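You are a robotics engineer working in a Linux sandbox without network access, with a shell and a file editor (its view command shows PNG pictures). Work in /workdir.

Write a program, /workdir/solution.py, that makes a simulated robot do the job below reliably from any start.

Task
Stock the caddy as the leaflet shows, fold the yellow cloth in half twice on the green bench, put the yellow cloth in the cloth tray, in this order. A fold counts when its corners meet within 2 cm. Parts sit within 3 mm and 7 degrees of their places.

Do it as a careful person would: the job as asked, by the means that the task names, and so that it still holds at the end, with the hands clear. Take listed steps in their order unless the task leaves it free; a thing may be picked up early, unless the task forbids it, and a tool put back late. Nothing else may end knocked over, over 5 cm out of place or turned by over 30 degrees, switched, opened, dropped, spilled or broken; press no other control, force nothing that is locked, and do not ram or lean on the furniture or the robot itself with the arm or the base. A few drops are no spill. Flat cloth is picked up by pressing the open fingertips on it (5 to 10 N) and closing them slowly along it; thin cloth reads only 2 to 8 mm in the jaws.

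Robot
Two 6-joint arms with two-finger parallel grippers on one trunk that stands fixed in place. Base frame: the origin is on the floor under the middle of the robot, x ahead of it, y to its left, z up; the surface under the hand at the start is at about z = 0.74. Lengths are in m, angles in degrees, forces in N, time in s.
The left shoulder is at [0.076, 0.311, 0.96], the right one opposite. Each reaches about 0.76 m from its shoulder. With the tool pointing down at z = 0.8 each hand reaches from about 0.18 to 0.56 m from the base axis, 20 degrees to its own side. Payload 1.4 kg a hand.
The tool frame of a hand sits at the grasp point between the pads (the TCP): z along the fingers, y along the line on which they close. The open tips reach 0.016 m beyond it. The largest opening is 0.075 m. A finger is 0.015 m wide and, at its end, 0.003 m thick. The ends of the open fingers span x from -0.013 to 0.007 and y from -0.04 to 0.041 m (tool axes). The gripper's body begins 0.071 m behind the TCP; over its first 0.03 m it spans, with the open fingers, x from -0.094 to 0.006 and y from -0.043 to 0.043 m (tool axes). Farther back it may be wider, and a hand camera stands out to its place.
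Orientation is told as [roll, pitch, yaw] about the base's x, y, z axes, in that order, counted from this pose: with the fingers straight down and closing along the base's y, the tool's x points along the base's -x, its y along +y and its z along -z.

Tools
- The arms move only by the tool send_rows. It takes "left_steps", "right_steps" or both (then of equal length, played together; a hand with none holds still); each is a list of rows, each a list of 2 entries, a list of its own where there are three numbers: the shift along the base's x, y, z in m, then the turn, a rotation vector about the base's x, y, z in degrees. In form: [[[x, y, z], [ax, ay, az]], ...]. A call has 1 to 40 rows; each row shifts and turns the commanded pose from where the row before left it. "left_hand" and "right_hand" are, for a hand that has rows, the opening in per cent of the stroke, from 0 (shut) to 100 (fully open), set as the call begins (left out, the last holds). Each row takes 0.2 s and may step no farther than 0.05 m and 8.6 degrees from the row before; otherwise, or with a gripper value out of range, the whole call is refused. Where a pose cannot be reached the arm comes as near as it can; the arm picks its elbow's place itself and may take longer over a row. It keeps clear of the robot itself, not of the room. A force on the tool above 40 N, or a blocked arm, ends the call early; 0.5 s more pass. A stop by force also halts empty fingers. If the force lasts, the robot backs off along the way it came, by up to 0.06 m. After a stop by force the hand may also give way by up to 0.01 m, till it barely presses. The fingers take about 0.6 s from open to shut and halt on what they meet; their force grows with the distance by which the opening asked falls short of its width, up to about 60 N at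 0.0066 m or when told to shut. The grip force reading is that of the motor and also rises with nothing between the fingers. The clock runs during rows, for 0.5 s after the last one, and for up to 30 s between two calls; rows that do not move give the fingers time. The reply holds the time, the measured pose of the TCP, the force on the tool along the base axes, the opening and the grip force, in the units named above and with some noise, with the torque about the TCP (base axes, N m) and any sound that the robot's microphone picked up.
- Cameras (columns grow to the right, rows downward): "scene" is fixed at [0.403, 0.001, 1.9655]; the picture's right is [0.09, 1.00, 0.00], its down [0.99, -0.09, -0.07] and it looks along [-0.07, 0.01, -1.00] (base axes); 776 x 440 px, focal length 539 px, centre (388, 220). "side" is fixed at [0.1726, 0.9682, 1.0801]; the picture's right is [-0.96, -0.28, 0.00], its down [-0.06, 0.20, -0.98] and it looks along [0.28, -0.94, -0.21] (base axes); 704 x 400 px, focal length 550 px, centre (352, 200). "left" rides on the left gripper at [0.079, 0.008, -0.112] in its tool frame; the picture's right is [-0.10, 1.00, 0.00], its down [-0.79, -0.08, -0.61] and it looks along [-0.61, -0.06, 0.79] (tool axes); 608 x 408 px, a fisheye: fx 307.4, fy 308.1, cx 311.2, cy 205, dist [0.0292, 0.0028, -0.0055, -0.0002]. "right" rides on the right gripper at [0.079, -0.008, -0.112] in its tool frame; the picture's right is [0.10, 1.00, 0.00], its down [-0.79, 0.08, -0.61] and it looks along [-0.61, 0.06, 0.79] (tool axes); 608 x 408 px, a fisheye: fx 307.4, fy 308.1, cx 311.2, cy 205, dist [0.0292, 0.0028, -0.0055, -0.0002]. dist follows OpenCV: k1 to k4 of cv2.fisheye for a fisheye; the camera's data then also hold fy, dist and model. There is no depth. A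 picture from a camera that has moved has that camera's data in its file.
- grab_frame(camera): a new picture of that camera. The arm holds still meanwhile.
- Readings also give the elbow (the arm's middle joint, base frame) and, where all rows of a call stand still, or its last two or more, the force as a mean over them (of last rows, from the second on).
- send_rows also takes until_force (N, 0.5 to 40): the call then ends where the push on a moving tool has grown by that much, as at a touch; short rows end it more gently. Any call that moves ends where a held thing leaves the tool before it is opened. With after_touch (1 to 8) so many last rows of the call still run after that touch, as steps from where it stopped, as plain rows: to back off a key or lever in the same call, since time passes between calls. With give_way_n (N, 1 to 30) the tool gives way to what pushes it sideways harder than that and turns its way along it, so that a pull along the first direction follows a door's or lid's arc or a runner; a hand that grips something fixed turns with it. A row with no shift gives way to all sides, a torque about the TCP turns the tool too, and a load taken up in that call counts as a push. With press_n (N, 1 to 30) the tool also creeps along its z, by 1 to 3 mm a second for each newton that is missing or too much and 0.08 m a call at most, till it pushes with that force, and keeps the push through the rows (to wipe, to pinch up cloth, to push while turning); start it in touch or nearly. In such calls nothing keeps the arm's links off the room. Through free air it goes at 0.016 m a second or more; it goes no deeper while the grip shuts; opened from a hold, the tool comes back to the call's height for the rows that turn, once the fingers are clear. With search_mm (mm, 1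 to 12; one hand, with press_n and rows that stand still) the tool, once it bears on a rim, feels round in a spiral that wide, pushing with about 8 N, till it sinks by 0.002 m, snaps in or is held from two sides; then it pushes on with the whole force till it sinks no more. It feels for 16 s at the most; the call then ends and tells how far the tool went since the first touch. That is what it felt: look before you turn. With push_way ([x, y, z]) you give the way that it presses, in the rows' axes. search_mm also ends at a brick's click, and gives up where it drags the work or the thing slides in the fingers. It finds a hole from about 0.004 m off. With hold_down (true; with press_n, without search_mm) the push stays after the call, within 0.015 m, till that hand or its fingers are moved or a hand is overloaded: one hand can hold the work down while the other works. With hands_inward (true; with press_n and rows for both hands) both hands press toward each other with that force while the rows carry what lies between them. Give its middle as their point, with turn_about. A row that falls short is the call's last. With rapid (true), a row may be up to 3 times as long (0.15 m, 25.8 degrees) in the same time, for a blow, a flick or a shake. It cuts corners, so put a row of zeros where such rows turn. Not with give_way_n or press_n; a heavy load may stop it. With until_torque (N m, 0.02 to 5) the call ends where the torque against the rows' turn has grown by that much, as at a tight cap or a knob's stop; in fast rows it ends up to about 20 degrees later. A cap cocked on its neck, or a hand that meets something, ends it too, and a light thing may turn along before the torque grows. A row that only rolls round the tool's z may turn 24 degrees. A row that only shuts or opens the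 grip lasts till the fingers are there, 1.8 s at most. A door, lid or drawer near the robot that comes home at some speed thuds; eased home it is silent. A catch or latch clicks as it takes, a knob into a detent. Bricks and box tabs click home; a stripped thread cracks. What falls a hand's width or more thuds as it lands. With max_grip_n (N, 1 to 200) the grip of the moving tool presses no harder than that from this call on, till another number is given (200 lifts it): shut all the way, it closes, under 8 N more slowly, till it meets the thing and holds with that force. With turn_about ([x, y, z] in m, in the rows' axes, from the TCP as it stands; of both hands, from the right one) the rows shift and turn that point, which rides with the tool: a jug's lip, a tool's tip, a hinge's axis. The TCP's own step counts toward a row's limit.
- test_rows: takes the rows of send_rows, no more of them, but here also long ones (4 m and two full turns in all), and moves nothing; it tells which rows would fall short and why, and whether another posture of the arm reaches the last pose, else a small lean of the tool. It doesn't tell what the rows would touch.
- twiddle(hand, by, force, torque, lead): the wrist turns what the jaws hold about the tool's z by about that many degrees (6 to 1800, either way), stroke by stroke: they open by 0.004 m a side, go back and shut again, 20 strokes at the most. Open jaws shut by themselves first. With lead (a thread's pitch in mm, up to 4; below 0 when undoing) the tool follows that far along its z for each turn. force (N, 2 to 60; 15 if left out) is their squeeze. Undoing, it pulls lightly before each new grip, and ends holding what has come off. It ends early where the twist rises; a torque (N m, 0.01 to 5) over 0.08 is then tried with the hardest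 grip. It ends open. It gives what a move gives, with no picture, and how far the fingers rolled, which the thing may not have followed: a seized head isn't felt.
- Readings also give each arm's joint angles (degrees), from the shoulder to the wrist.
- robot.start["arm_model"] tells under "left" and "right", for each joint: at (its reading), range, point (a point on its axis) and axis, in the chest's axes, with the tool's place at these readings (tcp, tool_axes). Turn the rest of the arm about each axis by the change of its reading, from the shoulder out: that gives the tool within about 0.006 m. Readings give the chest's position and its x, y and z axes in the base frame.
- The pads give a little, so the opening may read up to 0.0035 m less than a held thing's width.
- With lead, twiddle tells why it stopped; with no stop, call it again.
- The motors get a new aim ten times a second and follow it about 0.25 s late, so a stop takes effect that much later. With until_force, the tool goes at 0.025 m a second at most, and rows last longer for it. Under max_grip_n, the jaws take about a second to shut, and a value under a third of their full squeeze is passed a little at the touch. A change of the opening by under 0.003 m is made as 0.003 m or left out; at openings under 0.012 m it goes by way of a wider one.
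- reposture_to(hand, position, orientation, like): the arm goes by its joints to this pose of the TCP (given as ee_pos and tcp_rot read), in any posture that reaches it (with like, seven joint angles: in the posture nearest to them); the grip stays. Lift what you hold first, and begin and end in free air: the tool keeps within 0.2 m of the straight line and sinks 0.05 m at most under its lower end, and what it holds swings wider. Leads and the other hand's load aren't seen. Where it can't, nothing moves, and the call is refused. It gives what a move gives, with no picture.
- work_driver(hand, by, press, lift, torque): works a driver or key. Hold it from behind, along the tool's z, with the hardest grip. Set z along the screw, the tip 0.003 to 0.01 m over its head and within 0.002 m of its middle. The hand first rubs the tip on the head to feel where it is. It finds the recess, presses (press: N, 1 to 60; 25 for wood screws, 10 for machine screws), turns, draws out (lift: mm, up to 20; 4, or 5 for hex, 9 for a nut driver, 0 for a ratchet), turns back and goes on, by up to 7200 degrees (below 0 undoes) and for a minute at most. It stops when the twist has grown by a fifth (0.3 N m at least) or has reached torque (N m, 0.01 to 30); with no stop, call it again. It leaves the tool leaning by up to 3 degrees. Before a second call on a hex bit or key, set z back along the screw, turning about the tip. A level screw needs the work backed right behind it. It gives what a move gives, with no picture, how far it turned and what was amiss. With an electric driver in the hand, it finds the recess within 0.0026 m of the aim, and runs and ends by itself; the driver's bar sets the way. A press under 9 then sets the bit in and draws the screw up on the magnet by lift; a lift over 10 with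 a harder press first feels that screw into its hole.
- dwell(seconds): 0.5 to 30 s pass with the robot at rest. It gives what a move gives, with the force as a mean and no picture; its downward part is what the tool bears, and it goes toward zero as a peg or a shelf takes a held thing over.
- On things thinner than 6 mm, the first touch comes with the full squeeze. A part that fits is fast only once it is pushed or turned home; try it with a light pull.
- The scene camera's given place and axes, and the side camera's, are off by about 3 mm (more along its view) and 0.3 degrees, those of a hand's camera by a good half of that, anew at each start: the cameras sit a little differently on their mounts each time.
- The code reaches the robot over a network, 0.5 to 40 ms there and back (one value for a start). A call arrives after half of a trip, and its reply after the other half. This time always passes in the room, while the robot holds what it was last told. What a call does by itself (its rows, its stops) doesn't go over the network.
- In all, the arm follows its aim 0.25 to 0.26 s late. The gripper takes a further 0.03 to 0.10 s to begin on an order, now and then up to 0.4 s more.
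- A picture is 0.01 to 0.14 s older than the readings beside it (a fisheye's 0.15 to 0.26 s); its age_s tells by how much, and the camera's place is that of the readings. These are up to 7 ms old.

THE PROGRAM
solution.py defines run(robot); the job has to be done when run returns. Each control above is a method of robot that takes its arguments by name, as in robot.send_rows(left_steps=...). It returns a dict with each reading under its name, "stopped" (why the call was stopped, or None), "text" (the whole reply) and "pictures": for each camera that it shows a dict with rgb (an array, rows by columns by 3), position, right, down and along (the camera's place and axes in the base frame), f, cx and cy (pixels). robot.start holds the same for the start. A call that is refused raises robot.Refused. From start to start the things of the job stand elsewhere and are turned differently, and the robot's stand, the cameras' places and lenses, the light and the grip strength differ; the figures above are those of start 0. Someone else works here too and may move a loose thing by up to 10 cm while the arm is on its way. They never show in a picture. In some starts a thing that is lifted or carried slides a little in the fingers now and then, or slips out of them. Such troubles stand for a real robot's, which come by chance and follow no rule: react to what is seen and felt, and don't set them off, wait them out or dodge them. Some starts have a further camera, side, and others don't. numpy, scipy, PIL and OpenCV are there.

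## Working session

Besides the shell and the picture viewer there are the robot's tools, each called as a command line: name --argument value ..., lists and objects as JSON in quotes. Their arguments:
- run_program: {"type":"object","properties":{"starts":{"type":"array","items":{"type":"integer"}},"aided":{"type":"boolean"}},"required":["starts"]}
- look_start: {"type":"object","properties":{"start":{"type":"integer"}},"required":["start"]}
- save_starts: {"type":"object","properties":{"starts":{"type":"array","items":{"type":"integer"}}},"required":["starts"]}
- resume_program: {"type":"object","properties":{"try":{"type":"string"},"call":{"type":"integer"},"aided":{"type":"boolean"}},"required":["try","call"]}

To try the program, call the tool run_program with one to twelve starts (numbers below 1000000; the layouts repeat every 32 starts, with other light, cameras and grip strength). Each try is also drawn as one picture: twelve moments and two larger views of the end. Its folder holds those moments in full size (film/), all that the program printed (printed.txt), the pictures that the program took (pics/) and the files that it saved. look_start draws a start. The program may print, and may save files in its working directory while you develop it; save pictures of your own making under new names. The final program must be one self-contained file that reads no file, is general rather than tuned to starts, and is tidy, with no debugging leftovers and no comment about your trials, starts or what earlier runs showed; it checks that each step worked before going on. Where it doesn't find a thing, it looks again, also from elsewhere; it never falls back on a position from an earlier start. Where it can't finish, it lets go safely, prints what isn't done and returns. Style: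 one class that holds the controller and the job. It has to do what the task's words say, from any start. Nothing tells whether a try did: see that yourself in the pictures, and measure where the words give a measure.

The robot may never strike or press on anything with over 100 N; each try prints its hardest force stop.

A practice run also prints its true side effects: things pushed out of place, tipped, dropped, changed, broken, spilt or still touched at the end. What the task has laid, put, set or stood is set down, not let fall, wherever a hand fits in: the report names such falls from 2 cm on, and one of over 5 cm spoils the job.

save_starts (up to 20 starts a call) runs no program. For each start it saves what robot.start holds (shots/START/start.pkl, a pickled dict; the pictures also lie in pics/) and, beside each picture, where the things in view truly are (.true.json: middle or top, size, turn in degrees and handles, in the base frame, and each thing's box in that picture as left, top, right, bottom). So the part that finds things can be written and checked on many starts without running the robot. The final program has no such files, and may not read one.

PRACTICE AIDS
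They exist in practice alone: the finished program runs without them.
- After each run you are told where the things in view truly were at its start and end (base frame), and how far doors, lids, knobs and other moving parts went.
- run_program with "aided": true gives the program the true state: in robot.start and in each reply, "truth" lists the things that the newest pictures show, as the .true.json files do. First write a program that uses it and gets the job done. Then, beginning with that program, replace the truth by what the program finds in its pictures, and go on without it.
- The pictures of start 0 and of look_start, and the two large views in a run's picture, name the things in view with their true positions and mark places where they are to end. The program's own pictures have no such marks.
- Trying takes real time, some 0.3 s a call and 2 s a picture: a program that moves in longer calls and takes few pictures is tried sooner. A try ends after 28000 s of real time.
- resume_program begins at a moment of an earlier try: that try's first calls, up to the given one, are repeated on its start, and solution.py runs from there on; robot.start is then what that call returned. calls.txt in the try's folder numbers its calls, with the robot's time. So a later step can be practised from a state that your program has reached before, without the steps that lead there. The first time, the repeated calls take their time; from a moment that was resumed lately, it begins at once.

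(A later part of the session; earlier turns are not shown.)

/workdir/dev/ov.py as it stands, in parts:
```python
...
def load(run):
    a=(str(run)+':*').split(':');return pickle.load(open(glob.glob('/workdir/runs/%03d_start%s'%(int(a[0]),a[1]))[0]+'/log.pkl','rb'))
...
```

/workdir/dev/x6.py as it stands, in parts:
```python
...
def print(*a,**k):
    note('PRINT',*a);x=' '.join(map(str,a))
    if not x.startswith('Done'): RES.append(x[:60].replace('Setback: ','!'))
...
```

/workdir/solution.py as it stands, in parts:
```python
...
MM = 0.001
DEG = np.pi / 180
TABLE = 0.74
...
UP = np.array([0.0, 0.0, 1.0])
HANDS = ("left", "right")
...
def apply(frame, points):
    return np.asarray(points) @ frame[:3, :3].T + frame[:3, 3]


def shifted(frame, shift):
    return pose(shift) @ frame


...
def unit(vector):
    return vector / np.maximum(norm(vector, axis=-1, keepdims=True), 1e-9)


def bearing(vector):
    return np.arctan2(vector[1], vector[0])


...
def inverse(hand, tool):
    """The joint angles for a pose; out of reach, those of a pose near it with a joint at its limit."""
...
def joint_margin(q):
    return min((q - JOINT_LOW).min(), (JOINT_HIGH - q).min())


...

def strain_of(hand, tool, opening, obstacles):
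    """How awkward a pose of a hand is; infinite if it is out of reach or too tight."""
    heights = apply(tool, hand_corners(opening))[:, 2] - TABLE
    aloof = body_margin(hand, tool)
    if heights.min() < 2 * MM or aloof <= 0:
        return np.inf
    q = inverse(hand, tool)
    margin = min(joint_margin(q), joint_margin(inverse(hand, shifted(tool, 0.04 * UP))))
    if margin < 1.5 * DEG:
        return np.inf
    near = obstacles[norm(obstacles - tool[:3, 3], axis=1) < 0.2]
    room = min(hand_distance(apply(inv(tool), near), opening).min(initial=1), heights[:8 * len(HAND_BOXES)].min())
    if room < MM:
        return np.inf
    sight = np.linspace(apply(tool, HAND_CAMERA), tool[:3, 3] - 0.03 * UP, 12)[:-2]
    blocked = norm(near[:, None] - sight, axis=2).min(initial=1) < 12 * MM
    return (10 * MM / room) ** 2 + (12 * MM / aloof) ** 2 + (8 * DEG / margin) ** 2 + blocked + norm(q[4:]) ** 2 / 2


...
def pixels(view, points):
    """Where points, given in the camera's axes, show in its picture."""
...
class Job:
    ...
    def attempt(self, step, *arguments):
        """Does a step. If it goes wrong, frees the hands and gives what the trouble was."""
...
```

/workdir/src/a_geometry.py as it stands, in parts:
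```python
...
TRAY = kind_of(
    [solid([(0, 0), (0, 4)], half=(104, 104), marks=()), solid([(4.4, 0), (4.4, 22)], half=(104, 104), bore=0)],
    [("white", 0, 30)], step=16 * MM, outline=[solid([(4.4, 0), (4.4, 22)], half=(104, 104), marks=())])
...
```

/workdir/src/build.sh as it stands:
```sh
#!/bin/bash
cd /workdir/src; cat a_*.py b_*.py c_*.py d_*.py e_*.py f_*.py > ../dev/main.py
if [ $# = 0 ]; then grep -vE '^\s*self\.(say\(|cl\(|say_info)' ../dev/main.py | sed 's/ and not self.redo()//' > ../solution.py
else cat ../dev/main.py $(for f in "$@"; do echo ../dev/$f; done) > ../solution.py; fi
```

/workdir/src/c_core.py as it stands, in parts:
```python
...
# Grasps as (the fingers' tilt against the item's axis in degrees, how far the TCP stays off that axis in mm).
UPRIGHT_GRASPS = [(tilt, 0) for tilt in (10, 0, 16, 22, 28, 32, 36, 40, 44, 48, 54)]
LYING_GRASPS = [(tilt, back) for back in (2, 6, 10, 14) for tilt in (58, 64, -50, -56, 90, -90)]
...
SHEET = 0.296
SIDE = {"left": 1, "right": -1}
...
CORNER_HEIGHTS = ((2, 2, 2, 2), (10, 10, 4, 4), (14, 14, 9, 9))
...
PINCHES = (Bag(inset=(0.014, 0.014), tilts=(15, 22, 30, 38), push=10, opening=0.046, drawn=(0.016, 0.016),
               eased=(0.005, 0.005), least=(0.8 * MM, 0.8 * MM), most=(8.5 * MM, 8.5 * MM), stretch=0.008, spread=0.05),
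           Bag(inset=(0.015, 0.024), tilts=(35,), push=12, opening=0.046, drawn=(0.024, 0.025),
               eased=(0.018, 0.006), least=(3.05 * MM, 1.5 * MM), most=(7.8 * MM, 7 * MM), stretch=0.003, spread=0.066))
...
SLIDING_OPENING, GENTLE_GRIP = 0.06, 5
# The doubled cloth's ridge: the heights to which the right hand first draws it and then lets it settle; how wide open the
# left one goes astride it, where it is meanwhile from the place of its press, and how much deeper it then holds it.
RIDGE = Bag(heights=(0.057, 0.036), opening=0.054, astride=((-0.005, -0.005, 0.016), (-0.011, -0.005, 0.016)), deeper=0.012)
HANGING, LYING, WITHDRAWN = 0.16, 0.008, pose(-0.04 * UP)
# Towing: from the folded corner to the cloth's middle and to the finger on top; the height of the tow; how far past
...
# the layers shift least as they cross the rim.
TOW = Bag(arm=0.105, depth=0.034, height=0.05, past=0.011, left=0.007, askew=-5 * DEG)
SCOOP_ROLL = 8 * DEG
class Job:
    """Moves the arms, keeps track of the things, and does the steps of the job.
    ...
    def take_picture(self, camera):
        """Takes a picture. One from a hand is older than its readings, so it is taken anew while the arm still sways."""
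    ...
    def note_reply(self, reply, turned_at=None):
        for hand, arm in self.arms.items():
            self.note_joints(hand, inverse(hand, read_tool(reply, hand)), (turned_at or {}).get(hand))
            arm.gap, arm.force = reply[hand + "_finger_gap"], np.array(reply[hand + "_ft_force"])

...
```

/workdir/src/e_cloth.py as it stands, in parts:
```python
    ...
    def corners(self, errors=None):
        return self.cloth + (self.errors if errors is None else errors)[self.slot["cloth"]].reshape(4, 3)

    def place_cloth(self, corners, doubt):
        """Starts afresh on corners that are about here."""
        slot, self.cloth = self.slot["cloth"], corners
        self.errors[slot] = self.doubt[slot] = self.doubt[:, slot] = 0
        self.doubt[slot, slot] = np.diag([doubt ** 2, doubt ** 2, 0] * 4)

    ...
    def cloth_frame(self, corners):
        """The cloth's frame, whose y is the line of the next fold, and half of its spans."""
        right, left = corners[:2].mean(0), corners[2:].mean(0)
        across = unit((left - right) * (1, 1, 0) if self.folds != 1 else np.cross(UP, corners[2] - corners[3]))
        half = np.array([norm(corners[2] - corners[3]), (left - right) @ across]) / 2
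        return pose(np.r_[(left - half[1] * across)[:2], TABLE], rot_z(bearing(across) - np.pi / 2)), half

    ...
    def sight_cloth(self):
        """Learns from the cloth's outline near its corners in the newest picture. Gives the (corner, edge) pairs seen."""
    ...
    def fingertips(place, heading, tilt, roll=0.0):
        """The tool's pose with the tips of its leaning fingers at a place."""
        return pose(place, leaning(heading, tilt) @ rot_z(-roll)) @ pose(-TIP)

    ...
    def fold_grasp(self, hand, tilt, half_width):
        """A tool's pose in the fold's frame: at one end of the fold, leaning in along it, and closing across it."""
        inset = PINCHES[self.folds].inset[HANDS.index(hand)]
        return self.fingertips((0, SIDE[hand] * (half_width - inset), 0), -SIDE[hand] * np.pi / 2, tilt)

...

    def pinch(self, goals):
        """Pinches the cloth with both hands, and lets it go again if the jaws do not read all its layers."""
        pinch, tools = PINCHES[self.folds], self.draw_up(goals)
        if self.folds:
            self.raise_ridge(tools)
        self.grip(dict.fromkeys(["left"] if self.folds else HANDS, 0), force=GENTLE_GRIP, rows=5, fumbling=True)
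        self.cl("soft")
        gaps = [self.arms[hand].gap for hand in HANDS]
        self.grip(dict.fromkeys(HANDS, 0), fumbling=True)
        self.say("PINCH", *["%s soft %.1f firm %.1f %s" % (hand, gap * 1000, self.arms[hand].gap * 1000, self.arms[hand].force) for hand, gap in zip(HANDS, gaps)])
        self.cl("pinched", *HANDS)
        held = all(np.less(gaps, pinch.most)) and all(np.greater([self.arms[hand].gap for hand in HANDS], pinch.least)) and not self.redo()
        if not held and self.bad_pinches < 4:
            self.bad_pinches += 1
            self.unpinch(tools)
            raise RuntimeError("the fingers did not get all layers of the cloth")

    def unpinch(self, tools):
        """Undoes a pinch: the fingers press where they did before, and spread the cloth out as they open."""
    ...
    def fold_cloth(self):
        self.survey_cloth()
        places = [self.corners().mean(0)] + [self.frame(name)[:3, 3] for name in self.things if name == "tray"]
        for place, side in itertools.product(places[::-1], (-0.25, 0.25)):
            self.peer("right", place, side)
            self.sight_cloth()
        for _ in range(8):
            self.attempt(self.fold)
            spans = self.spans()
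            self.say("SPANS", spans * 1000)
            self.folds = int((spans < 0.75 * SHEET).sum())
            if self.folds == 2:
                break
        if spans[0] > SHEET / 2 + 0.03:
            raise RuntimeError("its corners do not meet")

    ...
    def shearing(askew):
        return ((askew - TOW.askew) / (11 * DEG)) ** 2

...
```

```bash
cd /workdir/dev; cat > tab10.py <<'E'
import re,sys,glob,ast,pickle
exec(open('/workdir/src/a_geometry.py').read())
rows=[]
for d in [d for r in sys.argv[1:] for d in sorted(glob.glob('/workdir/runs/%03d_*'%int(r)))]:
  try:A=open(d+'/log.txt').read().split('\n')
  except: continue
  k=[i for i,l in enumerate(A) if 'PLAN ' in l];e=next((i for i,l in enumerate(A) if 'CLOTH FOLD2' in l),len(A));f=next((i for i,l in enumerate(A) if l.startswith('F1')),0);k=[i for i in k if i>f]
  for a,b in zip(k,k[1:]+[e+1]):
    L=A[a:b];g=lambda p:[l for l in L if p in l]
    C=lambda t,i=0:np.array(ast.literal_eval(re.search(r'\[\[.*?\]\]',g('CLOTH '+t)[i]).group(0)),float)
    if not g('CLOTH touch') or not g('PINCH left') or not g('CLOTH seed'): continue
    c0=C('touch');u=(c0[1]-c0[0]);u[2]=0;u/=norm(u);v=np.cross([0,0,1],u);R=np.c_[u,v];out=d.split('_start')[0][-2:]+':%4s'%d.split('start')[1]
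    l=g('CLOTH pinched')[0];D=np.array(ast.literal_eval(re.findall(r' d (\[.*?\])',l)[0]));tips=[np.array(ast.literal_eval(x)) for x in re.findall(r' [lr] (\[.*?\])',l)]
    if D[0]>0: D=-D
    n,fa=min(D[0],D[3]),max(D[1],D[2]);c=C('pinched');m=(c-tips[0])@R
    s=(C('seed')-c0)@R
    out+=' seed %3.0f %3.0f'%(s[[0,3],0].min(),-s[[1,2],0].max())+' | d %4d %4d sum %3d len %3d lag %3d %3d v %3.0f %3.0f'%(n,fa,n+fa,fa-n,D[3]-D[0],D[1]-D[2],m[[0,3],1].max(),m[[1,2],1].max())
    out+=' g '+re.search(r'soft ([\d.]+)',g('PINCH left')[0]).group(1)+' '+' '.join(re.findall(r'firm ([\d.]+)',g('PINCH left')[0]))
    key=-1
    if g('CLOTH FOLD2') and g('CLOTH lifted'):
        c=C('FOLD2');m=(c-c[3])@R;key=max(norm(a-b) for a in c for b in c);out+=' F %2.0f,%2.0f %2.0f,%2.0f %2.0f,%2.0f'%(*m[0],*m[1],*m[2])+' =%d'%key
        t=re.findall(r'S TRAY .* (\d+) top','\n'.join(A));out+=' T'+' '.join(t)
    rows.append((key,out))
for k,o in sorted(rows,key=lambda r:r[0]):
    if k>=0: print(o)
E
python tab10.py 53 54 55 56 57
```

```text
56:2026 seed   9  20 | d -112   97 sum -15 len 209 lag  -1  -2 v  15  23 g 7.2 4.4 2.6 F  3, 0  3, 2  3, 4 =7 T18
56:2022 seed   4  12 | d -115  126 sum  11 len 241 lag  -1   0 v   9  21 g 4.9 4.0 2.7 F  6, 1  7, 1  4, 1 =8 T10
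57:1191 seed  11  12 | d -124  114 sum -10 len 238 lag  -1   0 v   4  30 g 5.0 3.7 2.7 F  5, 0  7, 1  1, 5 =8 T10
57:1219 seed  10  11 | d -120  121 sum   1 len 241 lag  -2   1 v  16  28 g 4.8 3.6 2.8 F  6, 1  7,-0  4, 2 =8 T8
55:1058 seed   8  10 | d -116  120 sum   4 len 236 lag  -1   0 v   3  26 g 6.1 4.5 2.9 F  6, 1  9, 0  6, 2 =9 T
56:2021 seed   5  10 | d -113  127 sum  14 len 240 lag   0   0 v  17  23 g 4.7 4.0 3.1 F  7,-1  9,-0  6,-0 =9 T9
54: 962 seed   4  18 | d -118  118 sum   0 len 236 lag   1   0 v  23  19 g 6.0 4.4 3.9 F  9,-2  9,-3  6,-1 =10 T
53: 893 seed   8  13 | d -112  122 sum  10 len 234 lag   0  -1 v  23  33 g 0 3.7 4.2 F  8,-2 10,-1  1, 4 =10 T
54: 967 seed   9  11 | d -118  116 sum  -2 len 234 lag  -1   1 v  18  21 g 5.6 4.4 2.8 F  7,-1  6, 4  2, 8 =11 T
54:1031 seed   4  16 | d -118  104 sum -14 len 222 lag   2  -3 v  20  27 g 5.0 4.0 2.6 F 11,-3  6,-6  5,-4 =11 T
57:1155 seed   7  14 | d -116  119 sum   3 len 235 lag  -1   0 v   6  27 g 5.2 4.1 2.9 F  7, 0 11,-1  9,-0 =11 T10
57:1181 seed   3   2 | d -126  140 sum  14 len 266 lag   3   2 v   2   2 g 5.0 3.6 2.9 F  9,-3 10,-5  7,-4 =11 T11
57:1187 seed  10  11 | d -113  122 sum   9 len 235 lag   1   0 v   8  23 g 5.9 4.4 2.9 F  8,-2 10,-5  6,-1 =11 T12
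53: 867 seed   2  11 | d -118  117 sum  -1 len 235 lag  -1  -2 v  35  37 g 0 2.9 2.6 F  8,-5 10,-5  2,-1 =12 T
53: 866 seed   6  10 | d -118  122 sum   4 len 240 lag   0   0 v  17  18 g 0 3.4 3.3 F  8,-3 10,-7  2,-5 =12 T
55:1127 seed   9  15 | d -104  101 sum  -3 len 205 lag   1  -3 v  24  27 g 4.7 4.0 3.1 F 11, 2 12, 2  9, 4 =12 T
53: 898 seed   6   2 | d -117  128 sum  11 len 245 lag  -1   0 v  24  28 g 0 3.6 2.4 F  7,-1  9, 6  2,10 =13 T
54:1026 seed   7  10 | d -116  121 sum   5 len 237 lag  -1   2 v  23  20 g 4.2 4.2 2.8 F  9,-1 12,-3  3, 6 =13 T
54:1021 seed   7  15 | d -115  118 sum   3 len 233 lag  -3  12 v  17  23 g 4.4 4.4 3.2 F  8,-1 12,-2  1, 5 =13 T
55:1090 seed   6  14 | d -120  120 sum   0 len 240 lag   0   0 v   7  23 g 4.8 3.6 5.6 F 11,-1 13,-1  7, 3 =14 T
56:2028 seed  10  14 | d -120  121 sum   1 len 241 lag   0  -1 v   8  19 g 4.4 3.7 4.1 F 11,-4  7, 4  3, 7 =14 T11
56:2025 seed   6  15 | d  -92  131 sum  39 len 223 lag  -1   0 v  18  15 g 5.3 4.2 2.9 F  5,-1 12,-6 11,-5 =14 T18
55:1095 seed   8  14 | d -105  113 sum   8 len 218 lag  -1  -2 v  18  22 g 5.9 4.4 2.7 F 11,-2 14,-0 13, 3 =14 T
55:1123 seed  10  18 | d -118  122 sum   4 len 240 lag  -2   1 v  14  21 g 5.5 4.1 2.7 F  8,-1 12,-8  5,-2 =15 T
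55:1149 seed   9  10 | d -108  124 sum  16 len 232 lag   7   1 v  23  17 g 5.5 4.6 2.9 F 13,-1 14,-4 10,-3 =15 T
55:1059 seed  10  17 | d -117  119 sum   2 len 236 lag  -2   0 v  10  26 g 5.0 4.1 2.8 F  9,-2 13,-6  6,-2 =15 T
54: 994 seed  11  12 | d -114  123 sum   9 len 237 lag   1   2 v  21  17 g 4.6 3.8 2.6 F 12,-2 14,-4  7, 4 =15 T
53: 899 seed  11  12 | d -116  118 sum   2 len 234 lag  -1   3 v  30  30 g 0 3.1 2.7 F 10,-3 15,-3  9,-0 =16 T
54: 999 seed   8  16 | d -121  116 sum  -5 len 237 lag   1   2 v  15  16 g 4.6 4.0 3.0 F 14,-3 12, 2  2, 8 =16 T
54: 995 seed  10   6 | d -115  118 sum   3 len 233 lag  -2   1 v  11  19 g 4.6 3.6 3.0 F 14,-4 15,-4  4, 5 =16 T
56:2020 seed  12  13 | d -134  102 sum -32 len 236 lag  -1   3 v  11  24 g 4.6 3.7 3.1 F 11,-3 15,-7  6,-2 =16 T20
57:1213 seed   6  15 | d -115  125 sum  10 len 240 lag  -6  15 v   7  28 g 4.8 4.8 2.5 F  7,-3  9, 1 -6, 9 =17 T16
53: 931 seed   4  13 | d -123  129 sum   6 len 252 lag   1   1 v  25  34 g 0 2.7 2.5 F 11,-1 16,-7  9,-1 =17 T
55:1122 seed   7  17 | d -119  121 sum   2 len 240 lag  -1   2 v  13  18 g 4.3 3.6 2.6 F  9,-4 14,-9  6,-2 =17 T
57:1218 seed   6  12 | d -121  123 sum   2 len 244 lag  -1   6 v  12  27 g 4.3 3.5 2.0 F 11,-2 17,-3  8, 9 =17 T22
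55:1117 seed   6   8 | d -112  124 sum  12 len 236 lag   6   2 v  15   8 g 5.3 4.0 2.9 F 14,-5 16,-9  3,-1 =18 T
56:2030 seed   6  13 | d -100  125 sum  25 len 225 lag  -1   0 v  15  12 g 4.8 3.8 2.9 F  3, 1 16,-8 13,-5 =18 T28
56:2024 seed  -2  13 | d -138  124 sum -14 len 262 lag   0   4 v -17  16 g 4.9 3.8 3.2 F  5,-3 11, 9  3,16 =19 T14
57:1159 seed  -2  19 | d -106  118 sum  12 len 224 lag   0  -1 v  15  20 g 6.1 4.4 2.9 F  7,-2 15,-10 16,-10 =20 T23
55:1091 seed  -3  15 | d -128  133 sum   5 len 261 lag  10   9 v  -8   7 g 3.4 3.4 3.4 F 17,-1 19,-6  1, 3 =20 T
54: 963 seed   3   6 | d -114  124 sum  10 len 238 lag   1  11 v  26  21 g 4.2 3.2 2.8 F 13,-3 17,-7 -1, 4 =21 T
56:2016 seed   7  12 | d -116  120 sum   4 len 236 lag   9   0 v  10  27 g 4.5 3.8 2.9 F 16,-3 19,-10 15,-5 =22 T19
56:2029 seed  11  16 | d -116  121 sum   5 len 237 lag  19   3 v  18  17 g 4.7 3.9 2.9 F 19,-8 20,-9 13,-6 =22 T25
57:1194 seed   2  19 | d -120  113 sum  -7 len 233 lag   3  -2 v   5  29 g 8.2 8.2 3.2 F 21,-8 22,-13 20,-10 =25 T36
55:1085 seed   5  15 | d -115  121 sum   6 len 236 lag  17   1 v  16  22 g 4.6 3.8 3.2 F 25, 6 20,18 16,20 =26 T
54:1027 seed  -3   8 | d -127  111 sum -16 len 238 lag  -1   1 v  21   7 g 5.9 4.3 2.7 F  9,-2 -15,-13 -19,-14 =30 T
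53: 930 seed  10  12 | d -125  119 sum  -6 len 244 lag   5   0 v  15  18 g 0 3.2 3.2 F 22,-18  3, 3 -1, 6 =32 T
57:1245 seed   1  18 | d -115  124 sum   9 len 239 lag  -2   1 v -12  18 g 6.0 4.4 3.2 F  2, 2  1,30 -3,33 =33 T21
57:1154 seed   7  12 | d -113  119 sum   6 len 232 lag   3  -1 v   6  30 g 5.4 4.3 2.7 F 27,14 34,12 29,13 =35 T17
53: 957 seed   9  11 | d -112  133 sum  21 len 245 lag   0   9 v  30  34 g 0 2.8 2.8 F  6,-0 30,-21  8,-3 =37 T
53: 903 seed   3  12 | d -123  127 sum   4 len 250 lag  -1   6 v  11  12 g 0 2.8 2.8 F  4, 2 31,-23  5, 7 =38 T
53: 871 seed   5  11 | d -121  123 sum   2 len 244 lag   0   3 v  19  19 g 0 3.0 2.9 F  4, 5 34,-27 10,-7 =43 T
53: 935 seed   7  13 | d -124  124 sum   0 len 248 lag  -2  -1 v  22  20 g 0 2.0 3.1 F  6, 2 29,-43  5, 0 =52 T
56:2017 seed  12  15 | d  -91  147 sum  56 len 238 lag  -1  14 v  12  17 g 4.8 4.8 8.3 F 32,-7 68,-15 51,-10 =69 T57
57:1162 seed   4  17 | d -121  113 sum  -8 len 234 lag   9   0 v   2  25 g 6.1 4.4 3.2 F 57,45 60,45 57,45 =74 T20
53: 925 seed  -6  10 | d -129  139 sum  10 len 268 lag   0   4 v   1  15 g 0 2.5 2.9 F 96,32 101,45 73,64 =110 T
56:2027 seed   2  10 | d -131  136 sum   5 len 267 lag  19 -19 v -11  20 g 12.9 8.4 2.7 F 15,-128 65,-92 26,-27 =129 T116
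```

```bash
cd /workdir/dev; cat > tab11.py <<'E'
import re,sys,glob,ast,pickle
exec(open('/workdir/src/a_geometry.py').read())
rows=[]
for d in [d for r in sys.argv[1:] for d in sorted(glob.glob('/workdir/runs/%03d_*'%int(r)))]:
  try:A=open(d+'/log.txt').read().split('\n')
  except: continue
  k=[i for i,l in enumerate(A) if 'PLAN ' in l];e=next((i for i,l in enumerate(A) if 'CLOTH FOLD2' in l),len(A));f=next((i for i,l in enumerate(A) if l.startswith('F1')),0);k=[i for i in k if i>f]
  for a,b in zip(k,k[1:]+[e+1]):
    L=A[a:b];g=lambda p:[l for l in L if p in l]
    P=lambda l:np.array(ast.literal_eval(re.search(r'\[\[.*?\]\]',l).group(0)),float)
    C=lambda t,i=0:P(g('CLOTH '+t)[i])
    if not g('CLOTH touch') or not g('PINCH left') or not g('CLOTH seed') or not g('CLOTH arch'): continue
    sv=P([l for l in A[:a] if 'CLOTH survey' in l][-1])
    c0=C('touch');u=(c0[1]-c0[0]);u[2]=0;u/=norm(u);u*=np.sign(u[0]);v=np.cross([0,0,1],u);R=np.c_[u,v];out=d.split('_start')[0][-2:]+':%4s'%d.split('start')[1]
    T=lambda t:[np.array(ast.literal_eval(x)) for x in re.findall(r' [lr] (\[.*?\])',g('CLOTH '+t)[0])]
    o=sv.mean(0)
    for t in('touch','tent','eased','seed','arch','pinched'):
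        m=(C(t)-o)@u;out+=' %s %3.0f/%3.0f'%(t[0],(m.min()+m.max())/2,m.max()-m.min())
    out+=' L %3.0f %3.0f R %3.0f %3.0f'%((T('touch')[0]-o)@u,(T('pinched')[0]-o)@u,(T('touch')[1]-o)@u,(T('pinched')[1]-o)@u)
    key=-1
    if g('CLOTH FOLD2') and g('CLOTH lifted'):
        c=C('FOLD2');m=(c-c[3])@R;key=max(norm(a-b) for a in c for b in c);out+=' F %2.0f,%2.0f %2.0f,%2.0f %2.0f,%2.0f'%(*m[0],*m[1],*m[2])+' =%d'%key
        t=re.findall(r'S TRAY .* (\d+) top','\n'.join(A));out+=' T'+' '.join(t)
    rows.append((key,out))
for k,o in sorted(rows,key=lambda r:r[0]):
    if k>=0: print(o)
E
python tab11.py 54 55 56 57; sed -n '/def learn/,/^$/p' ../src/c_core.py
```

```text
56:2026 t   1/297 t  -1/275 e  -5/272 s  -5/269 a  -8/236 p  -7/209 L   6   1 R   4   2 F  3, 0  3, 2  3, 4 =7 T18
56:2022 t   1/297 t   1/269 e  -2/282 s  -3/282 a  -3/267 p  -8/241 L  -8 -13 R  -7  -8 F  6, 1  7, 1  4, 1 =8 T10
57:1191 t   2/294 t   4/271 e   3/273 s   2/271 a   3/251 p -13/238 L   2  -9 R   1  -0 F  5, 0  7, 1  1, 5 =8 T10
57:1219 t   1/298 t   2/272 e   2/275 s   1/277 a  -0/259 p -15/240 L  -2 -15 R -10  -9 F  6, 1  7,-0  4, 2 =8 T8
55:1058 t   1/294 t   1/274 e   0/276 s   0/276 a   1/249 p -10/236 L  -3 -12 R  -5  -4 F  6, 1  9, 0  6, 2 =9 T
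56:2021 t   2/298 t   2/272 e   0/278 s  -1/282 a  -1/261 p  -7/241 L  -7 -14 R  -2  -7 F  7,-1  9,-0  6,-0 =9 T9
54: 962 t   2/297 t   1/276 e  -4/274 s  -5/275 a  -3/259 p  -1/236 L  -3  -1 R  -2  -4 F  9,-2  9,-3  6,-1 =10 T
54: 967 t   3/296 t   2/274 e   1/275 s   2/275 a   1/260 p   3/234 L   2   4 R   2   1 F  7,-1  6, 4  2, 8 =11 T
54:1031 t   1/297 t  -0/274 e  -4/278 s  -5/277 a  -4/260 p  -6/222 L   0   0 R  -3  -5 F 11,-3  6,-6  5,-4 =11 T
57:1155 t   1/298 t  -0/270 e  -2/275 s  -2/276 a  -1/262 p -13/235 L  -2 -15 R  -6  -6 F  7, 0 11,-1  9,-0 =11 T10
57:1181 t   1/298 t   2/275 e  -3/276 s   2/293 a   4/274 p  -7/266 L  -4 -14 R  -6  -8 F  9,-3 10,-5  7,-4 =11 T11
57:1187 t   1/295 t   1/275 e   0/274 s   0/274 a  -1/256 p -10/236 L  -3 -14 R  -8  -8 F  8,-2 10,-5  6,-1 =11 T12
55:1127 t   2/296 t   1/273 e  -1/272 s  -1/272 a  -5/253 p  -8/205 L  -1  -6 R  -3  -4 F 11, 2 12, 2  9, 4 =12 T
54:1026 t   1/298 t   1/274 e  -0/277 s  -0/281 a  -3/271 p   1/237 L  -3  -2 R  -6  -5 F  9,-1 12,-3  3, 6 =13 T
54:1021 t   3/305 t   2/278 e   0/281 s  -1/282 a  -2/270 p  -3/233 L  -7  -5 R  -4  -4 F  8,-1 12,-2  1, 5 =13 T
55:1090 t   0/297 t  -2/274 e  -3/276 s  -3/275 a  -2/259 p  -9/240 L  -4  -9 R  -4  -5 F 11,-1 13,-1  7, 3 =14 T
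56:2028 t   1/300 t   0/273 e  -1/275 s  -1/274 a  -2/262 p  -9/241 L  -1  -9 R  -3  -5 F 11,-4  7, 4  3, 7 =14 T11
56:2025 t   1/300 t  -0/275 e  -2/277 s  -3/279 a  -5/255 p  -1/223 L -13 -20 R -16 -17 F  5,-1 12,-6 11,-5 =14 T18
55:1095 t   1/297 t  -0/271 e  -2/275 s  -3/273 a  -3/251 p  -0/218 L   1  -4 R   1   1 F 11,-2 14,-0 13, 3 =14 T
55:1123 t   0/299 t   0/271 e  -2/268 s  -3/270 a  -4/253 p  -9/240 L  -5 -11 R -10 -11 F  8,-1 12,-8  5,-2 =15 T
55:1149 t   4/293 t   6/273 e   4/273 s   3/274 a  -0/263 p  -3/231 L  -5 -11 R  -5  -7 F 13,-1 14,-4 10,-3 =15 T
55:1059 t   2/298 t   1/273 e  -2/271 s  -2/271 a  -2/250 p -11/237 L  -4 -11 R  -5  -7 F  9,-2 13,-6  6,-2 =15 T
54: 994 t  -0/298 t   2/271 e  -1/272 s  -1/274 a  -2/264 p   1/237 L  -3  -3 R  -5  -5 F 12,-2 14,-4  7, 4 =15 T
54: 999 t   1/299 t  -0/276 e  -3/275 s  -3/275 a  -2/262 p  -3/237 L  -1  -1 R   1  -2 F 14,-3 12, 2  2, 8 =16 T
54: 995 t   1/302 t   3/280 e   3/283 s   3/284 a  -1/268 p  -6/233 L  -9  -7 R  -5  -5 F 14,-4 15,-4  4, 5 =16 T
56:2020 t   0/300 t   2/275 e   0/275 s  -0/275 a  -1/250 p -10/237 L  13   6 R  15  11 F 11,-3 15,-7  6,-2 =16 T20
57:1213 t   1/308 t  -0/288 e  -2/287 s  -3/286 a  -0/259 p  -5/239 L  -3  -9 R  -4  -5 F  7,-3  9, 1 -6, 9 =17 T16
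55:1122 t  -0/300 t  -0/274 e  -4/276 s  -5/275 a  -7/258 p  -7/240 L  -5  -7 R  -6  -3 F  9,-4 14,-9  6,-2 =17 T
57:1218 t   0/297 t  -0/272 e  -3/279 s  -3/279 a  -4/264 p -10/245 L   1 -11 R  -4  -5 F 11,-2 17,-3  8, 9 =17 T22
55:1117 t   1/296 t   5/275 e   4/277 s   0/282 a  -1/263 p  -6/236 L  -7 -12 R  -4  -7 F 14,-5 16,-9  3,-1 =18 T
56:2030 t   5/297 t   6/276 e   3/279 s   2/278 a   1/246 p   3/225 L  -6  -9 R  -3  -5 F  3, 1 16,-8 13,-5 =18 T28
56:2024 t   2/300 t   3/275 e   2/278 s  -6/289 a  -8/269 p  -7/262 L   5   0 R   2   2 F  5,-3 11, 9  3,16 =19 T14
57:1159 t   5/293 t  -1/269 e  -4/273 s  -5/275 a  -4/248 p  -7/224 L   1 -13 R  -2  -4 F  7,-2 15,-10 16,-10 =20 T23
55:1091 t   1/298 t   1/275 e  -0/274 s  -7/285 a  -9/270 p  -4/261 L  -4  -7 R  -3  -5 F 17,-1 19,-6  1, 3 =20 T
54: 963 t   1/299 t   1/285 e  -0/290 s  -0/290 a  -1/277 p   5/238 L  -5  -0 R  -5  -7 F 13,-3 17,-7 -1, 4 =21 T
56:2016 t   3/299 t   3/275 e   2/281 s  -0/281 a   3/266 p -10/236 L  -5 -12 R  -5  -5 F 16,-3 19,-10 15,-5 =22 T19
56:2029 t   1/300 t   2/273 e  -1/272 s  -1/272 a  -0/244 p  -2/237 L  -2  -4 R  -2  -2 F 19,-8 20,-9 13,-6 =22 T25
57:1194 t   4/291 t  -1/269 e  -5/271 s  -4/269 a  -1/242 p -12/232 L   6  -9 R   5   3 F 21,-8 22,-13 20,-10 =25 T36
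55:1085 t   1/297 t   0/274 e  -4/275 s  -5/276 a  -6/259 p -10/236 L  -8 -13 R  -7  -8 F 25, 6 20,18 16,20 =26 T
54:1027 t   1/283 t  -5/266 e  -6/267 s  -3/275 a  -4/271 p  -2/238 L   4   5 R   2   1 F  9,-2 -15,-13 -19,-14 =30 T
57:1245 t   5/295 t   3/271 e  -1/272 s  -4/276 a  -5/258 p  -8/239 L  -5 -12 R  -6  -8 F  2, 2  1,30 -3,33 =33 T21
57:1154 t   5/294 t   3/269 e   2/274 s   2/275 a   1/253 p -12/232 L  -1 -15 R  -0  -1 F 27,14 34,12 29,13 =35 T17
56:2017 t   4/300 t   5/275 e   4/275 s   3/272 a   0/254 p   7/239 L -16 -21 R -13 -15 F 32,-7 68,-15 51,-10 =69 T57
57:1162 t   3/296 t   0/274 e  -4/274 s  -4/273 a  -1/255 p -13/234 L   4  -9 R   1   2 F 57,45 60,45 57,45 =74 T20
56:2027 t  -0/313 t   0/291 e  -1/293 s  -5/299 a  -9/278 p -13/268 L -10 -15 R -12 -11 F 15,-128 65,-92 26,-27 =129 T116
    def learn(self, miss, noise, *names):
        """Learns that a length, which miss makes of the errors, is about zero. False if that cannot be."""
        slope = self.sensitivity(lambda errors: pose((miss(errors), 0, 0)), *names)[0]
        spread = slope @ self.doubt @ slope + noise ** 2
        if miss(self.errors) ** 2 > 16 * spread:
            return False
        gain = self.doubt @ slope / spread
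        self.errors -= gain * miss(self.errors)
        self.doubt -= np.outer(gain, gain) * spread
        return True
```

```bash
cd /workdir/dev; cat > tab12.py <<'E'
import re,sys,glob,ast,pickle
exec(open('/workdir/src/a_geometry.py').read())
rows=[];free=[]
for d in [d for r in sys.argv[1:] for d in sorted(glob.glob('/workdir/runs/%03d_*'%int(r)))]:
  try:A=open(d+'/log.txt').read().split('\n')
  except: continue
  k=[i for i,l in enumerate(A) if 'PLAN ' in l];e=next((i for i,l in enumerate(A) if 'CLOTH FOLD2' in l),len(A));f=next((i for i,l in enumerate(A) if l.startswith('F1')),0);k=[i for i in k if i>f]
  for a,b in zip(k,k[1:]+[e+1]):
    L=A[a:b];g=lambda p:[l for l in L if p in l]
    P=lambda l:np.array(ast.literal_eval(re.search(r'\[\[.*?\]\]',l).group(0)),float)
    C=lambda t,i=0:P(g('CLOTH '+t)[i])
    if not g('CLOTH touch') or not g('PINCH left') or not g('CLOTH seed') or not g('CLOTH arch'): continue
    sv=P([l for l in A[:a] if 'CLOTH survey' in l][-1])
    u=(sv[1]+sv[2]-sv[0]-sv[3]);u[2]=0;u/=norm(u);v=np.cross([0,0,1],u);R=np.c_[u,v];name=d.split('_start')[0][-2:]+':%4s'%d.split('start')[1]
    if u[0]<0: print('rev',name);continue
    T=lambda t:np.array([ast.literal_eval(x) for x in re.findall(r' [lr] (\[.*?\])',g('CLOTH '+t)[0])])@R
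    def O(c):
        m=(c-sv.mean(0))@R;return np.array([m[[0,3],0].min(),m[[0,3],1].max(),m[[1,2],0].max(),m[[1,2],1].max()])
    s,p=O(sv),O(C('pinched'));h=(T('pinched')-T('touch'))[:,0];ln=p[2]-p[0]
    tw=((p[3]-p[1])-(s[3]-s[1]))/ln+(h[0]-h[1])/110
    mid=(p[0]+p[2]-s[0]-s[2])/2-h[0]
    x=[np.degrees(tw),mid,ln,(p[1]+p[3]-s[1]-s[3])/2,np.degrees(((p[3]-p[1])-(s[3]-s[1]))/ln)]
    if g('CLOTH FOLD2') and g('CLOTH lifted'):
        c=C('FOLD2');m=(c-c[3])@R;y=(m[1]+m[2]-m[0]-m[3])/2;m2=m+[[0,0],[1,-7],[1,-7],[0,0]];sp=max(norm(a-b) for a in m2 for b in m2)
        t=re.findall(r'S TRAY .* (\d+) top','\n'.join(A));rows.append((x,name,y,sp,t,m,re.search(r'soft ([\d.]+)',g('PINCH left')[0]).group(1)))
    else: free.append((name,x))
for x,n,y,sp,t,m,gp in sorted(rows,key=lambda r:r[0][0]): print(n,'tw %5.1f mid %3.0f len %3.0f v %3.0f raw %5.1f'%tuple(x),'| y %3.0f %3.0f lag %3.0f %3.0f sp %3.0f'%(*y,m[0,0],m[1,0]-m[2,0],sp),*t,'g',gp)
print([(n,round(x[0],1),round(x[2])) for n,x in free if n[:2]=='57'])
E
python tab12.py 54 55 56 57
```

```text
57:1159 tw  -5.6 mid   8 len 224 v  -3 raw   1.1 | y  12 -10 lag   7  -1 sp  25 23 g 6.1
57:1219 tw  -4.6 mid  -2 len 240 v   0 raw   2.8 | y   3   0 lag   6   3 sp  11 8 g 4.8
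57:1181 tw  -4.3 mid   4 len 266 v -19 raw   0.3 | y   4  -3 lag   9   3 sp  16 11 g 5.0
56:2025 tw  -4.0 mid   6 len 223 v  -2 raw  -0.7 | y   9  -5 lag   5   1 sp  19 18 g 5.3
55:1149 tw  -3.7 mid   2 len 231 v  -0 raw  -2.0 | y   6  -3 lag  13   4 sp  19 g 5.5
54:1027 tw  -2.8 mid  -3 len 238 v  -8 raw  -4.4 | y -21 -12 lag   9   4 sp  33 g 5.9
55:1117 tw  -2.5 mid  -1 len 236 v  -9 raw  -1.9 | y   2  -2 lag  14  13 sp  23 g 5.3
57:1218 tw  -2.5 mid   3 len 245 v  -3 raw   3.6 | y   7   4 lag  11  10 sp  21 22 g 4.3
56:2017 tw  -2.2 mid  12 len 239 v  -8 raw  -0.4 | y  43 -10 lag  32  16 sp  72 57 g 4.8
57:1187 tw  -2.1 mid   1 len 236 v  -4 raw   3.5 | y   4  -2 lag   8   4 sp  16 12 g 5.9
57:1155 tw  -1.9 mid   1 len 235 v  -3 raw   5.1 | y   7  -1 lag   7   2 sp  15 10 g 5.2
55:1122 tw  -1.9 mid  -4 len 240 v  -4 raw   1.0 | y   6  -4 lag   9   8 sp  22 g 4.3
55:1127 tw  -1.7 mid  -2 len 205 v   3 raw   0.8 | y   5   2 lag  11   3 sp  14 g 4.7
55:1095 tw  -1.6 mid   5 len 218 v  -3 raw   1.2 | y   8   2 lag  11   1 sp  17 g 5.9
54:1026 tw  -1.6 mid   0 len 237 v  -2 raw  -1.5 | y   3   2 lag   9   9 sp  16 g 4.2
56:2030 tw  -1.3 mid   6 len 225 v  -6 raw  -1.1 | y  13  -7 lag   3   3 sp  23 28 g 4.8
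54: 994 tw  -1.0 mid   2 len 237 v  -3 raw  -0.9 | y   4   1 lag  12   8 sp  19 g 4.6
57:1154 tw  -1.0 mid   1 len 232 v  -1 raw   5.7 | y  18   5 lag  27   5 sp  35 17 g 5.4
56:2029 tw  -1.0 mid   0 len 237 v  -3 raw   0.2 | y   7  -4 lag  19   7 sp  26 25 g 4.7
57:1162 tw  -0.9 mid  -0 len 234 v  -4 raw   6.1 | y  30  23 lag  56   3 sp  72 20 g 6.1
55:1085 tw  -0.6 mid  -4 len 236 v  -4 raw   1.6 | y   5  16 lag  25   4 sp  25 g 4.6
57:1194 tw  -0.5 mid   3 len 232 v  -7 raw   6.1 | y  10  -8 lag  21   1 sp  30 36 g 8.2
56:2028 tw  -0.3 mid  -1 len 241 v  -4 raw   2.8 | y  -1   8 lag  12   4 sp  12 11 g 4.4
55:1123 tw  -0.1 mid  -3 len 240 v  -5 raw   2.5 | y   5  -4 lag   8   7 sp  20 g 5.5
56:2016 tw  -0.0 mid  -3 len 236 v  -6 raw   4.3 | y   9  -6 lag  16   4 sp  26 19 g 4.5
56:2021 tw   0.0 mid   0 len 241 v  -5 raw   1.3 | y   4   0 lag   7   3 sp  12 9 g 4.7
55:1058 tw   0.4 mid  -1 len 236 v  -6 raw   5.5 | y   4   1 lag   6   3 sp  12 g 6.1
56:2026 tw   0.6 mid  -2 len 209 v   2 raw   2.2 | y   1   3 lag   3   0 sp   6 18 g 7.2
55:1059 tw   0.9 mid  -3 len 236 v  -4 raw   3.9 | y   5  -3 lag   9   7 sp  20 g 5.0
57:1191 tw   0.9 mid  -3 len 238 v  -4 raw   5.8 | y   1   3 lag   5   6 sp  10 10 g 5.0
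54: 962 tw   1.0 mid  -3 len 236 v  -2 raw  -0.9 | y   3  -1 lag   9   3 sp  14 g 6.0
56:2022 tw   1.1 mid  -3 len 241 v  -5 raw   3.2 | y   2   1 lag   6   3 sp  10 10 g 4.9
55:1090 tw   1.6 mid  -4 len 240 v  -6 raw   4.0 | y   4   1 lag  11   6 sp  16 g 4.8
56:2020 tw   1.7 mid  -3 len 237 v  -4 raw   3.4 | y   5  -3 lag  11   9 sp  21 20 g 4.6
54:1021 tw   1.9 mid  -5 len 233 v  -2 raw   0.7 | y   2   2 lag   8  11 sp  16 g 4.4
57:1213 tw   1.9 mid   1 len 240 v  -7 raw   4.4 | y  -2   6 lag   7  14 sp  17 16 g 4.8
54: 999 tw   2.2 mid  -4 len 237 v  -1 raw   0.3 | y   0   6 lag  14  10 sp  14 g 4.6
54: 967 tw   2.3 mid   1 len 234 v  -0 raw   0.9 | y   0   7 lag   7   4 sp   7 g 5.6
54: 963 tw   2.7 mid  -1 len 238 v  -3 raw  -1.0 | y   1   0 lag  13  18 sp  23 g 4.2
56:2027 tw   2.9 mid  -7 len 267 v -18 raw   6.3 | y  38   7 lag  22  42 sp 129 116 g 12.9
55:1091 tw   2.9 mid  -1 len 261 v -21 raw   3.4 | y   2  -1 lag  17  18 sp  24 g 3.4
54: 995 tw   3.0 mid  -8 len 233 v  -9 raw   1.9 | y   2   3 lag  14  11 sp  19 g 4.6
57:1245 tw   3.5 mid  -0 len 240 v -16 raw   6.6 | y  -1  30 lag   2   4 sp  26 21 g 6.0
54:1031 tw   3.5 mid  -6 len 222 v   1 raw   2.4 | y   0  -3 lag  11   1 sp  15 g 5.0
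56:2024 tw   6.3 mid  -2 len 262 v -26 raw   8.5 | y   4  14 lag   5   9 sp  12 14 g 4.9
[('57:1154', np.float64(0.3), 236), ('57:1155', np.float64(-0.1), 239), ('57:1159', np.float64(-1.8), 237), ('57:1159', np.float64(-4.4), 234), ('57:1162', np.float64(-1.8), 235), ('57:1181', np.float64(-0.2), 239), ('57:1187', np.float64(-1.5), 239), ('57:1191', np.float64(3.1), 235), ('57:1194', np.float64(0.8), 237), ('57:1213', np.float64(-9.9), 237), ('57:1218', np.float64(1.0), 241), ('57:1219', np.float64(0.6), 269), ('57:1245', np.float64(-1.9), 238)]
```

```bash
cd /workdir/src; python - <<'E'
import glob
def sub(f,a,b):
    s=open(f).read();assert s.count(a)==1,(f,a,s.count(a));open(f,'w').write(s.replace(a,b))
f=[f for f in glob.glob('*.py') if 'def strain_of' in open(f).read()][0]
sub(f,"    margin = min(joint_margin(q), joint_margin(inverse(hand, shifted(tool, 0.04 * UP))))\n",
"    margin = np.clip(joint_margin(inverse(hand, shifted(tool, 0.04 * UP))), joint_margin(q) / 5, joint_margin(q))\n")
sub('c_core.py',"(10, 0, 16, 22, 28, 32, 36, 40, 44, 48, 54)","(10, 0, 16, 22, 28, 32, 36, 38, 40, 42, 44, 48, 54)")
sub('c_core.py',"askew=-5 * DEG","askew=-12 * DEG")
sub('e_cloth.py',"/ (11 * DEG)) ** 2","/ (12 * DEG)) ** 2")
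sub('c_core.py','''# The doubled cloth's ridge: the heights to which the right hand first draws it and then lets it settle; how wide open the
# left one goes astride it, where it is meanwhile from the place of its press, and how much deeper it then holds it.
RIDGE = Bag(heights=(0.057, 0.036), opening=0.054, astride=((-0.005, -0.005, 0.016), (-0.011, -0.005, 0.016)), deeper=0.012)
''','''# The doubled cloth's ridge: the heights to which the right hand first draws it and then lets it settle; how far beyond
# the midline the left hand presses, how wide open it goes astride the ridge, where it is meanwhile from the place of its
# press, and how much deeper it then holds it; and how much of the open edge an even ridge takes up, at least and at most.
RIDGE = Bag(heights=(0.057, 0.036), aside=3 * MM, opening=0.054, astride=((-0.005, -0.005, 0.016), (-0.011, -0.005, 0.016)),
            deeper=0.012, intake=(0.043, 0.069))
''')
sub('e_cloth.py','''        inset = PINCHES[self.folds].inset[HANDS.index(hand)]
        return self.fingertips((0, SIDE''','''        inset, aside = PINCHES[self.folds].inset[HANDS.index(hand)], RIDGE.aside * (hand == "left" and self.folds == 1)
        return self.fingertips((aside, SIDE''')
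sub('e_cloth.py','''    def pinch(self, goals):
        """Pinches the cloth with both hands, and lets it go again if the jaws do not read all its layers."""''','''    def ridge_intake(self):
        """By how much the ends of the open edge have drawn together, as seen from above; None if an arm hides one."""
        known, flat, along = (self.cloth, self.errors.copy(), self.doubt.copy()), self.corners(), self.cloth_frame(self.corners())[0][:3, 0]
        self.take_picture("scene")
        self.place_cloth(flat + np.outer((1, -1, -1, 1), np.mean(RIDGE.intake) / 2 * along), 0.03)
        seen, drawn = self.sight_cloth(), self.corners()
        self.cloth, self.errors, self.doubt = known
        return (SHEET - (drawn[2] - drawn[3]) @ along) if {(2, 1), (3, 3)} <= seen else None

    def pinch(self, goals):
        """Pinches the cloth with both hands, and lets it go again unless the jaws hold all its layers evenly."""''')
sub('e_cloth.py','''        if not held and self.bad_pinches < 4:
            self.bad_pinches += 1
            self.unpinch(tools)
            raise RuntimeError("the fingers did not get all layers of the cloth")
''','''        intake = self.ridge_intake() if held and self.folds and self.bad_pinches < 3 else None
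        even = intake is None or RIDGE.intake[0] < intake < RIDGE.intake[1]
        if not (held and even) and self.bad_pinches < 5:
            self.bad_pinches += 1
            self.unpinch(tools)
            raise RuntimeError(f"the ridge took up {intake / MM:.0f} mm of the cloth" if held else "the fingers did not get all layers of the cloth")
''')
sub('e_cloth.py',"        for _ in range(8):\n            self.attempt(self.fold)","        for _ in range(9):\n            self.attempt(self.fold)")
E
./build.sh; cd ../dev; cat > it.py <<'E'
import sys,glob,re,ast,pickle,numpy as np,cv2
exec(open('../solution.py').read())
class Rb:
    Refused=Exception
    def grab_frame(s,camera): return s.pic
tiles=[]
for d in sorted(glob.glob('../runs/057_*')+glob.glob('../runs/056_*'))[int(sys.argv[1])::4]:
    L=[x for x in pickle.load(open(d+'/log.pkl','rb')) if x[0]!='state'];A=open(d+'/log.txt').read().split('\n')
    r=Rb();r.start=L[0][2];j=Job(r);j.folds=1
    f=next(i for i,l in enumerate(A) if l.startswith('F1'))
    ev=[(re.search(r'CLOTH (\w+)',l).group(1),int(re.search(r'\[(\d+) ',l).group(1)),np.array(ast.literal_eval(re.search(r'\[\[.*?\]\]',l).group(0)),float)/1000) for l in A[f-1:] if 'CLOTH' in l]
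    def pic(n):
        while not(L[n][0]=='grab_frame' and L[n][1]['camera']=='scene'): n-=1
        return L[n][2]
    def arms(n):
        while 'left_ee_pos' not in L[n][2]: n-=1
        j.note_reply(L[n][2])
    out=d[-9:]
    for k,(t,n,c) in enumerate(ev):
        if t=='survey': last=(n,c)
        if t!='pinched' or any(e[0]=='FOLD2' for e in ev[:k]): continue
        c0=last[1];u=unit((c0[1]+c0[2]-c0[0]-c0[3])*(1,1,0));v=np.cross(UP,u)
        flat=np.array([c0[0]-.148*v,c0[1]-.148*v,c0[1],c0[0]]);flat[:,2]=TABLE+MM*np.array(CORNER_HEIGHTS[1])
        # painted stand-in: the pinched outline drawn on the survey picture, with the arms masked at the pinch posture
        P=pic(last[0]);p=dict(P['pictures']['scene']);rgb=p['rgb'].copy();j.place_cloth(flat,.01);j.cloth_yaw=bearing(u)
        arms(last[0]);r.pic=P;j.take_picture('scene');px=lambda x:pixels(j.view,apply(inv(j.view.pose),np.array(x)))
        m=px([flat.mean(0)])[0].astype(int);col=rgb[m[1],m[0]].tolist();g=px([flat.mean(0)+.19*u])[0].astype(int);bg=rgb[g[1],g[0]].tolist()
        big=cv2.resize(rgb,None,fx=4,fy=4);poly=lambda x,cl:cv2.fillPoly(big,[((px(x)+.5)*4-.5).round().astype(np.int32)],cl)
        poly(flat.mean(0)+1.1*(flat-flat.mean(0)),bg)
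        nr=min(c[0],c[3],key=lambda x:x@u);fr=max(c[1],c[2],key=lambda x:x@u);mid=(nr+fr)/2-.012*v
        poly([nr-.145*v+.008*u,mid-.145*v,fr-.145*v-.008*u,fr,mid,nr],col)
        p['rgb']=cv2.resize(big,rgb.shape[1::-1],interpolation=cv2.INTER_AREA);r.pic=dict(pictures=dict(scene=p))
        arms(n);x=j.ridge_intake();out+=' %s/%.0f'%('--' if x is None else '%.0f'%(x*1000),(SHEET-(fr-nr)@u)*1000)
        im=p['rgb'].copy();im[j.view.clear==0]//=3;tile=cv2.getRectSubPix(im,(160,160),(float(m[0]),float(m[1])))
    print(out);cv2.imwrite('/tmp/it_%s.png'%d[-4:],tile[...,::-1])
E
rm -f /tmp/it_*.png; for i in 0 1 2 3; do OMP_NUM_THREADS=1 timeout 200 python it.py $i & done; wait; python - <<'E'
import glob,cv2,numpy as np
t=[cv2.imread(f) for f in sorted(glob.glob('/tmp/it_*.png'))]
while len(t)%8:t.append(t[0]*0)
cv2.imwrite('/workdir/dev/m3.png',np.vstack([np.hstack(t[i:i+8]) for i in range(0,len(t),8)]))
E
```

```text
start2017 --/40 --/57
start2024 --/34
start2028 --/55
start1155 --/57 --/61
start1187 --/57 --/60
start1218 --/55 --/51
start2021 --/55
start2026 --/87
start2030 --/71
start1162 --/61 --/62
start1194 --/59 --/64
start1245 --/58 --/56
start2020 57/59
start2025 --/73
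start2029 --/59
start1159 --/59 --/62 --/72
start1191 --/61 --/58
start1219 --/27 --/56
start2016 --/60
start2022 --/55
start2027 --/7 --/27 --/57 --/28 --/29
start1154 --/60 --/64
start1181 --/57 --/30
start1213 --/59 --/56
```

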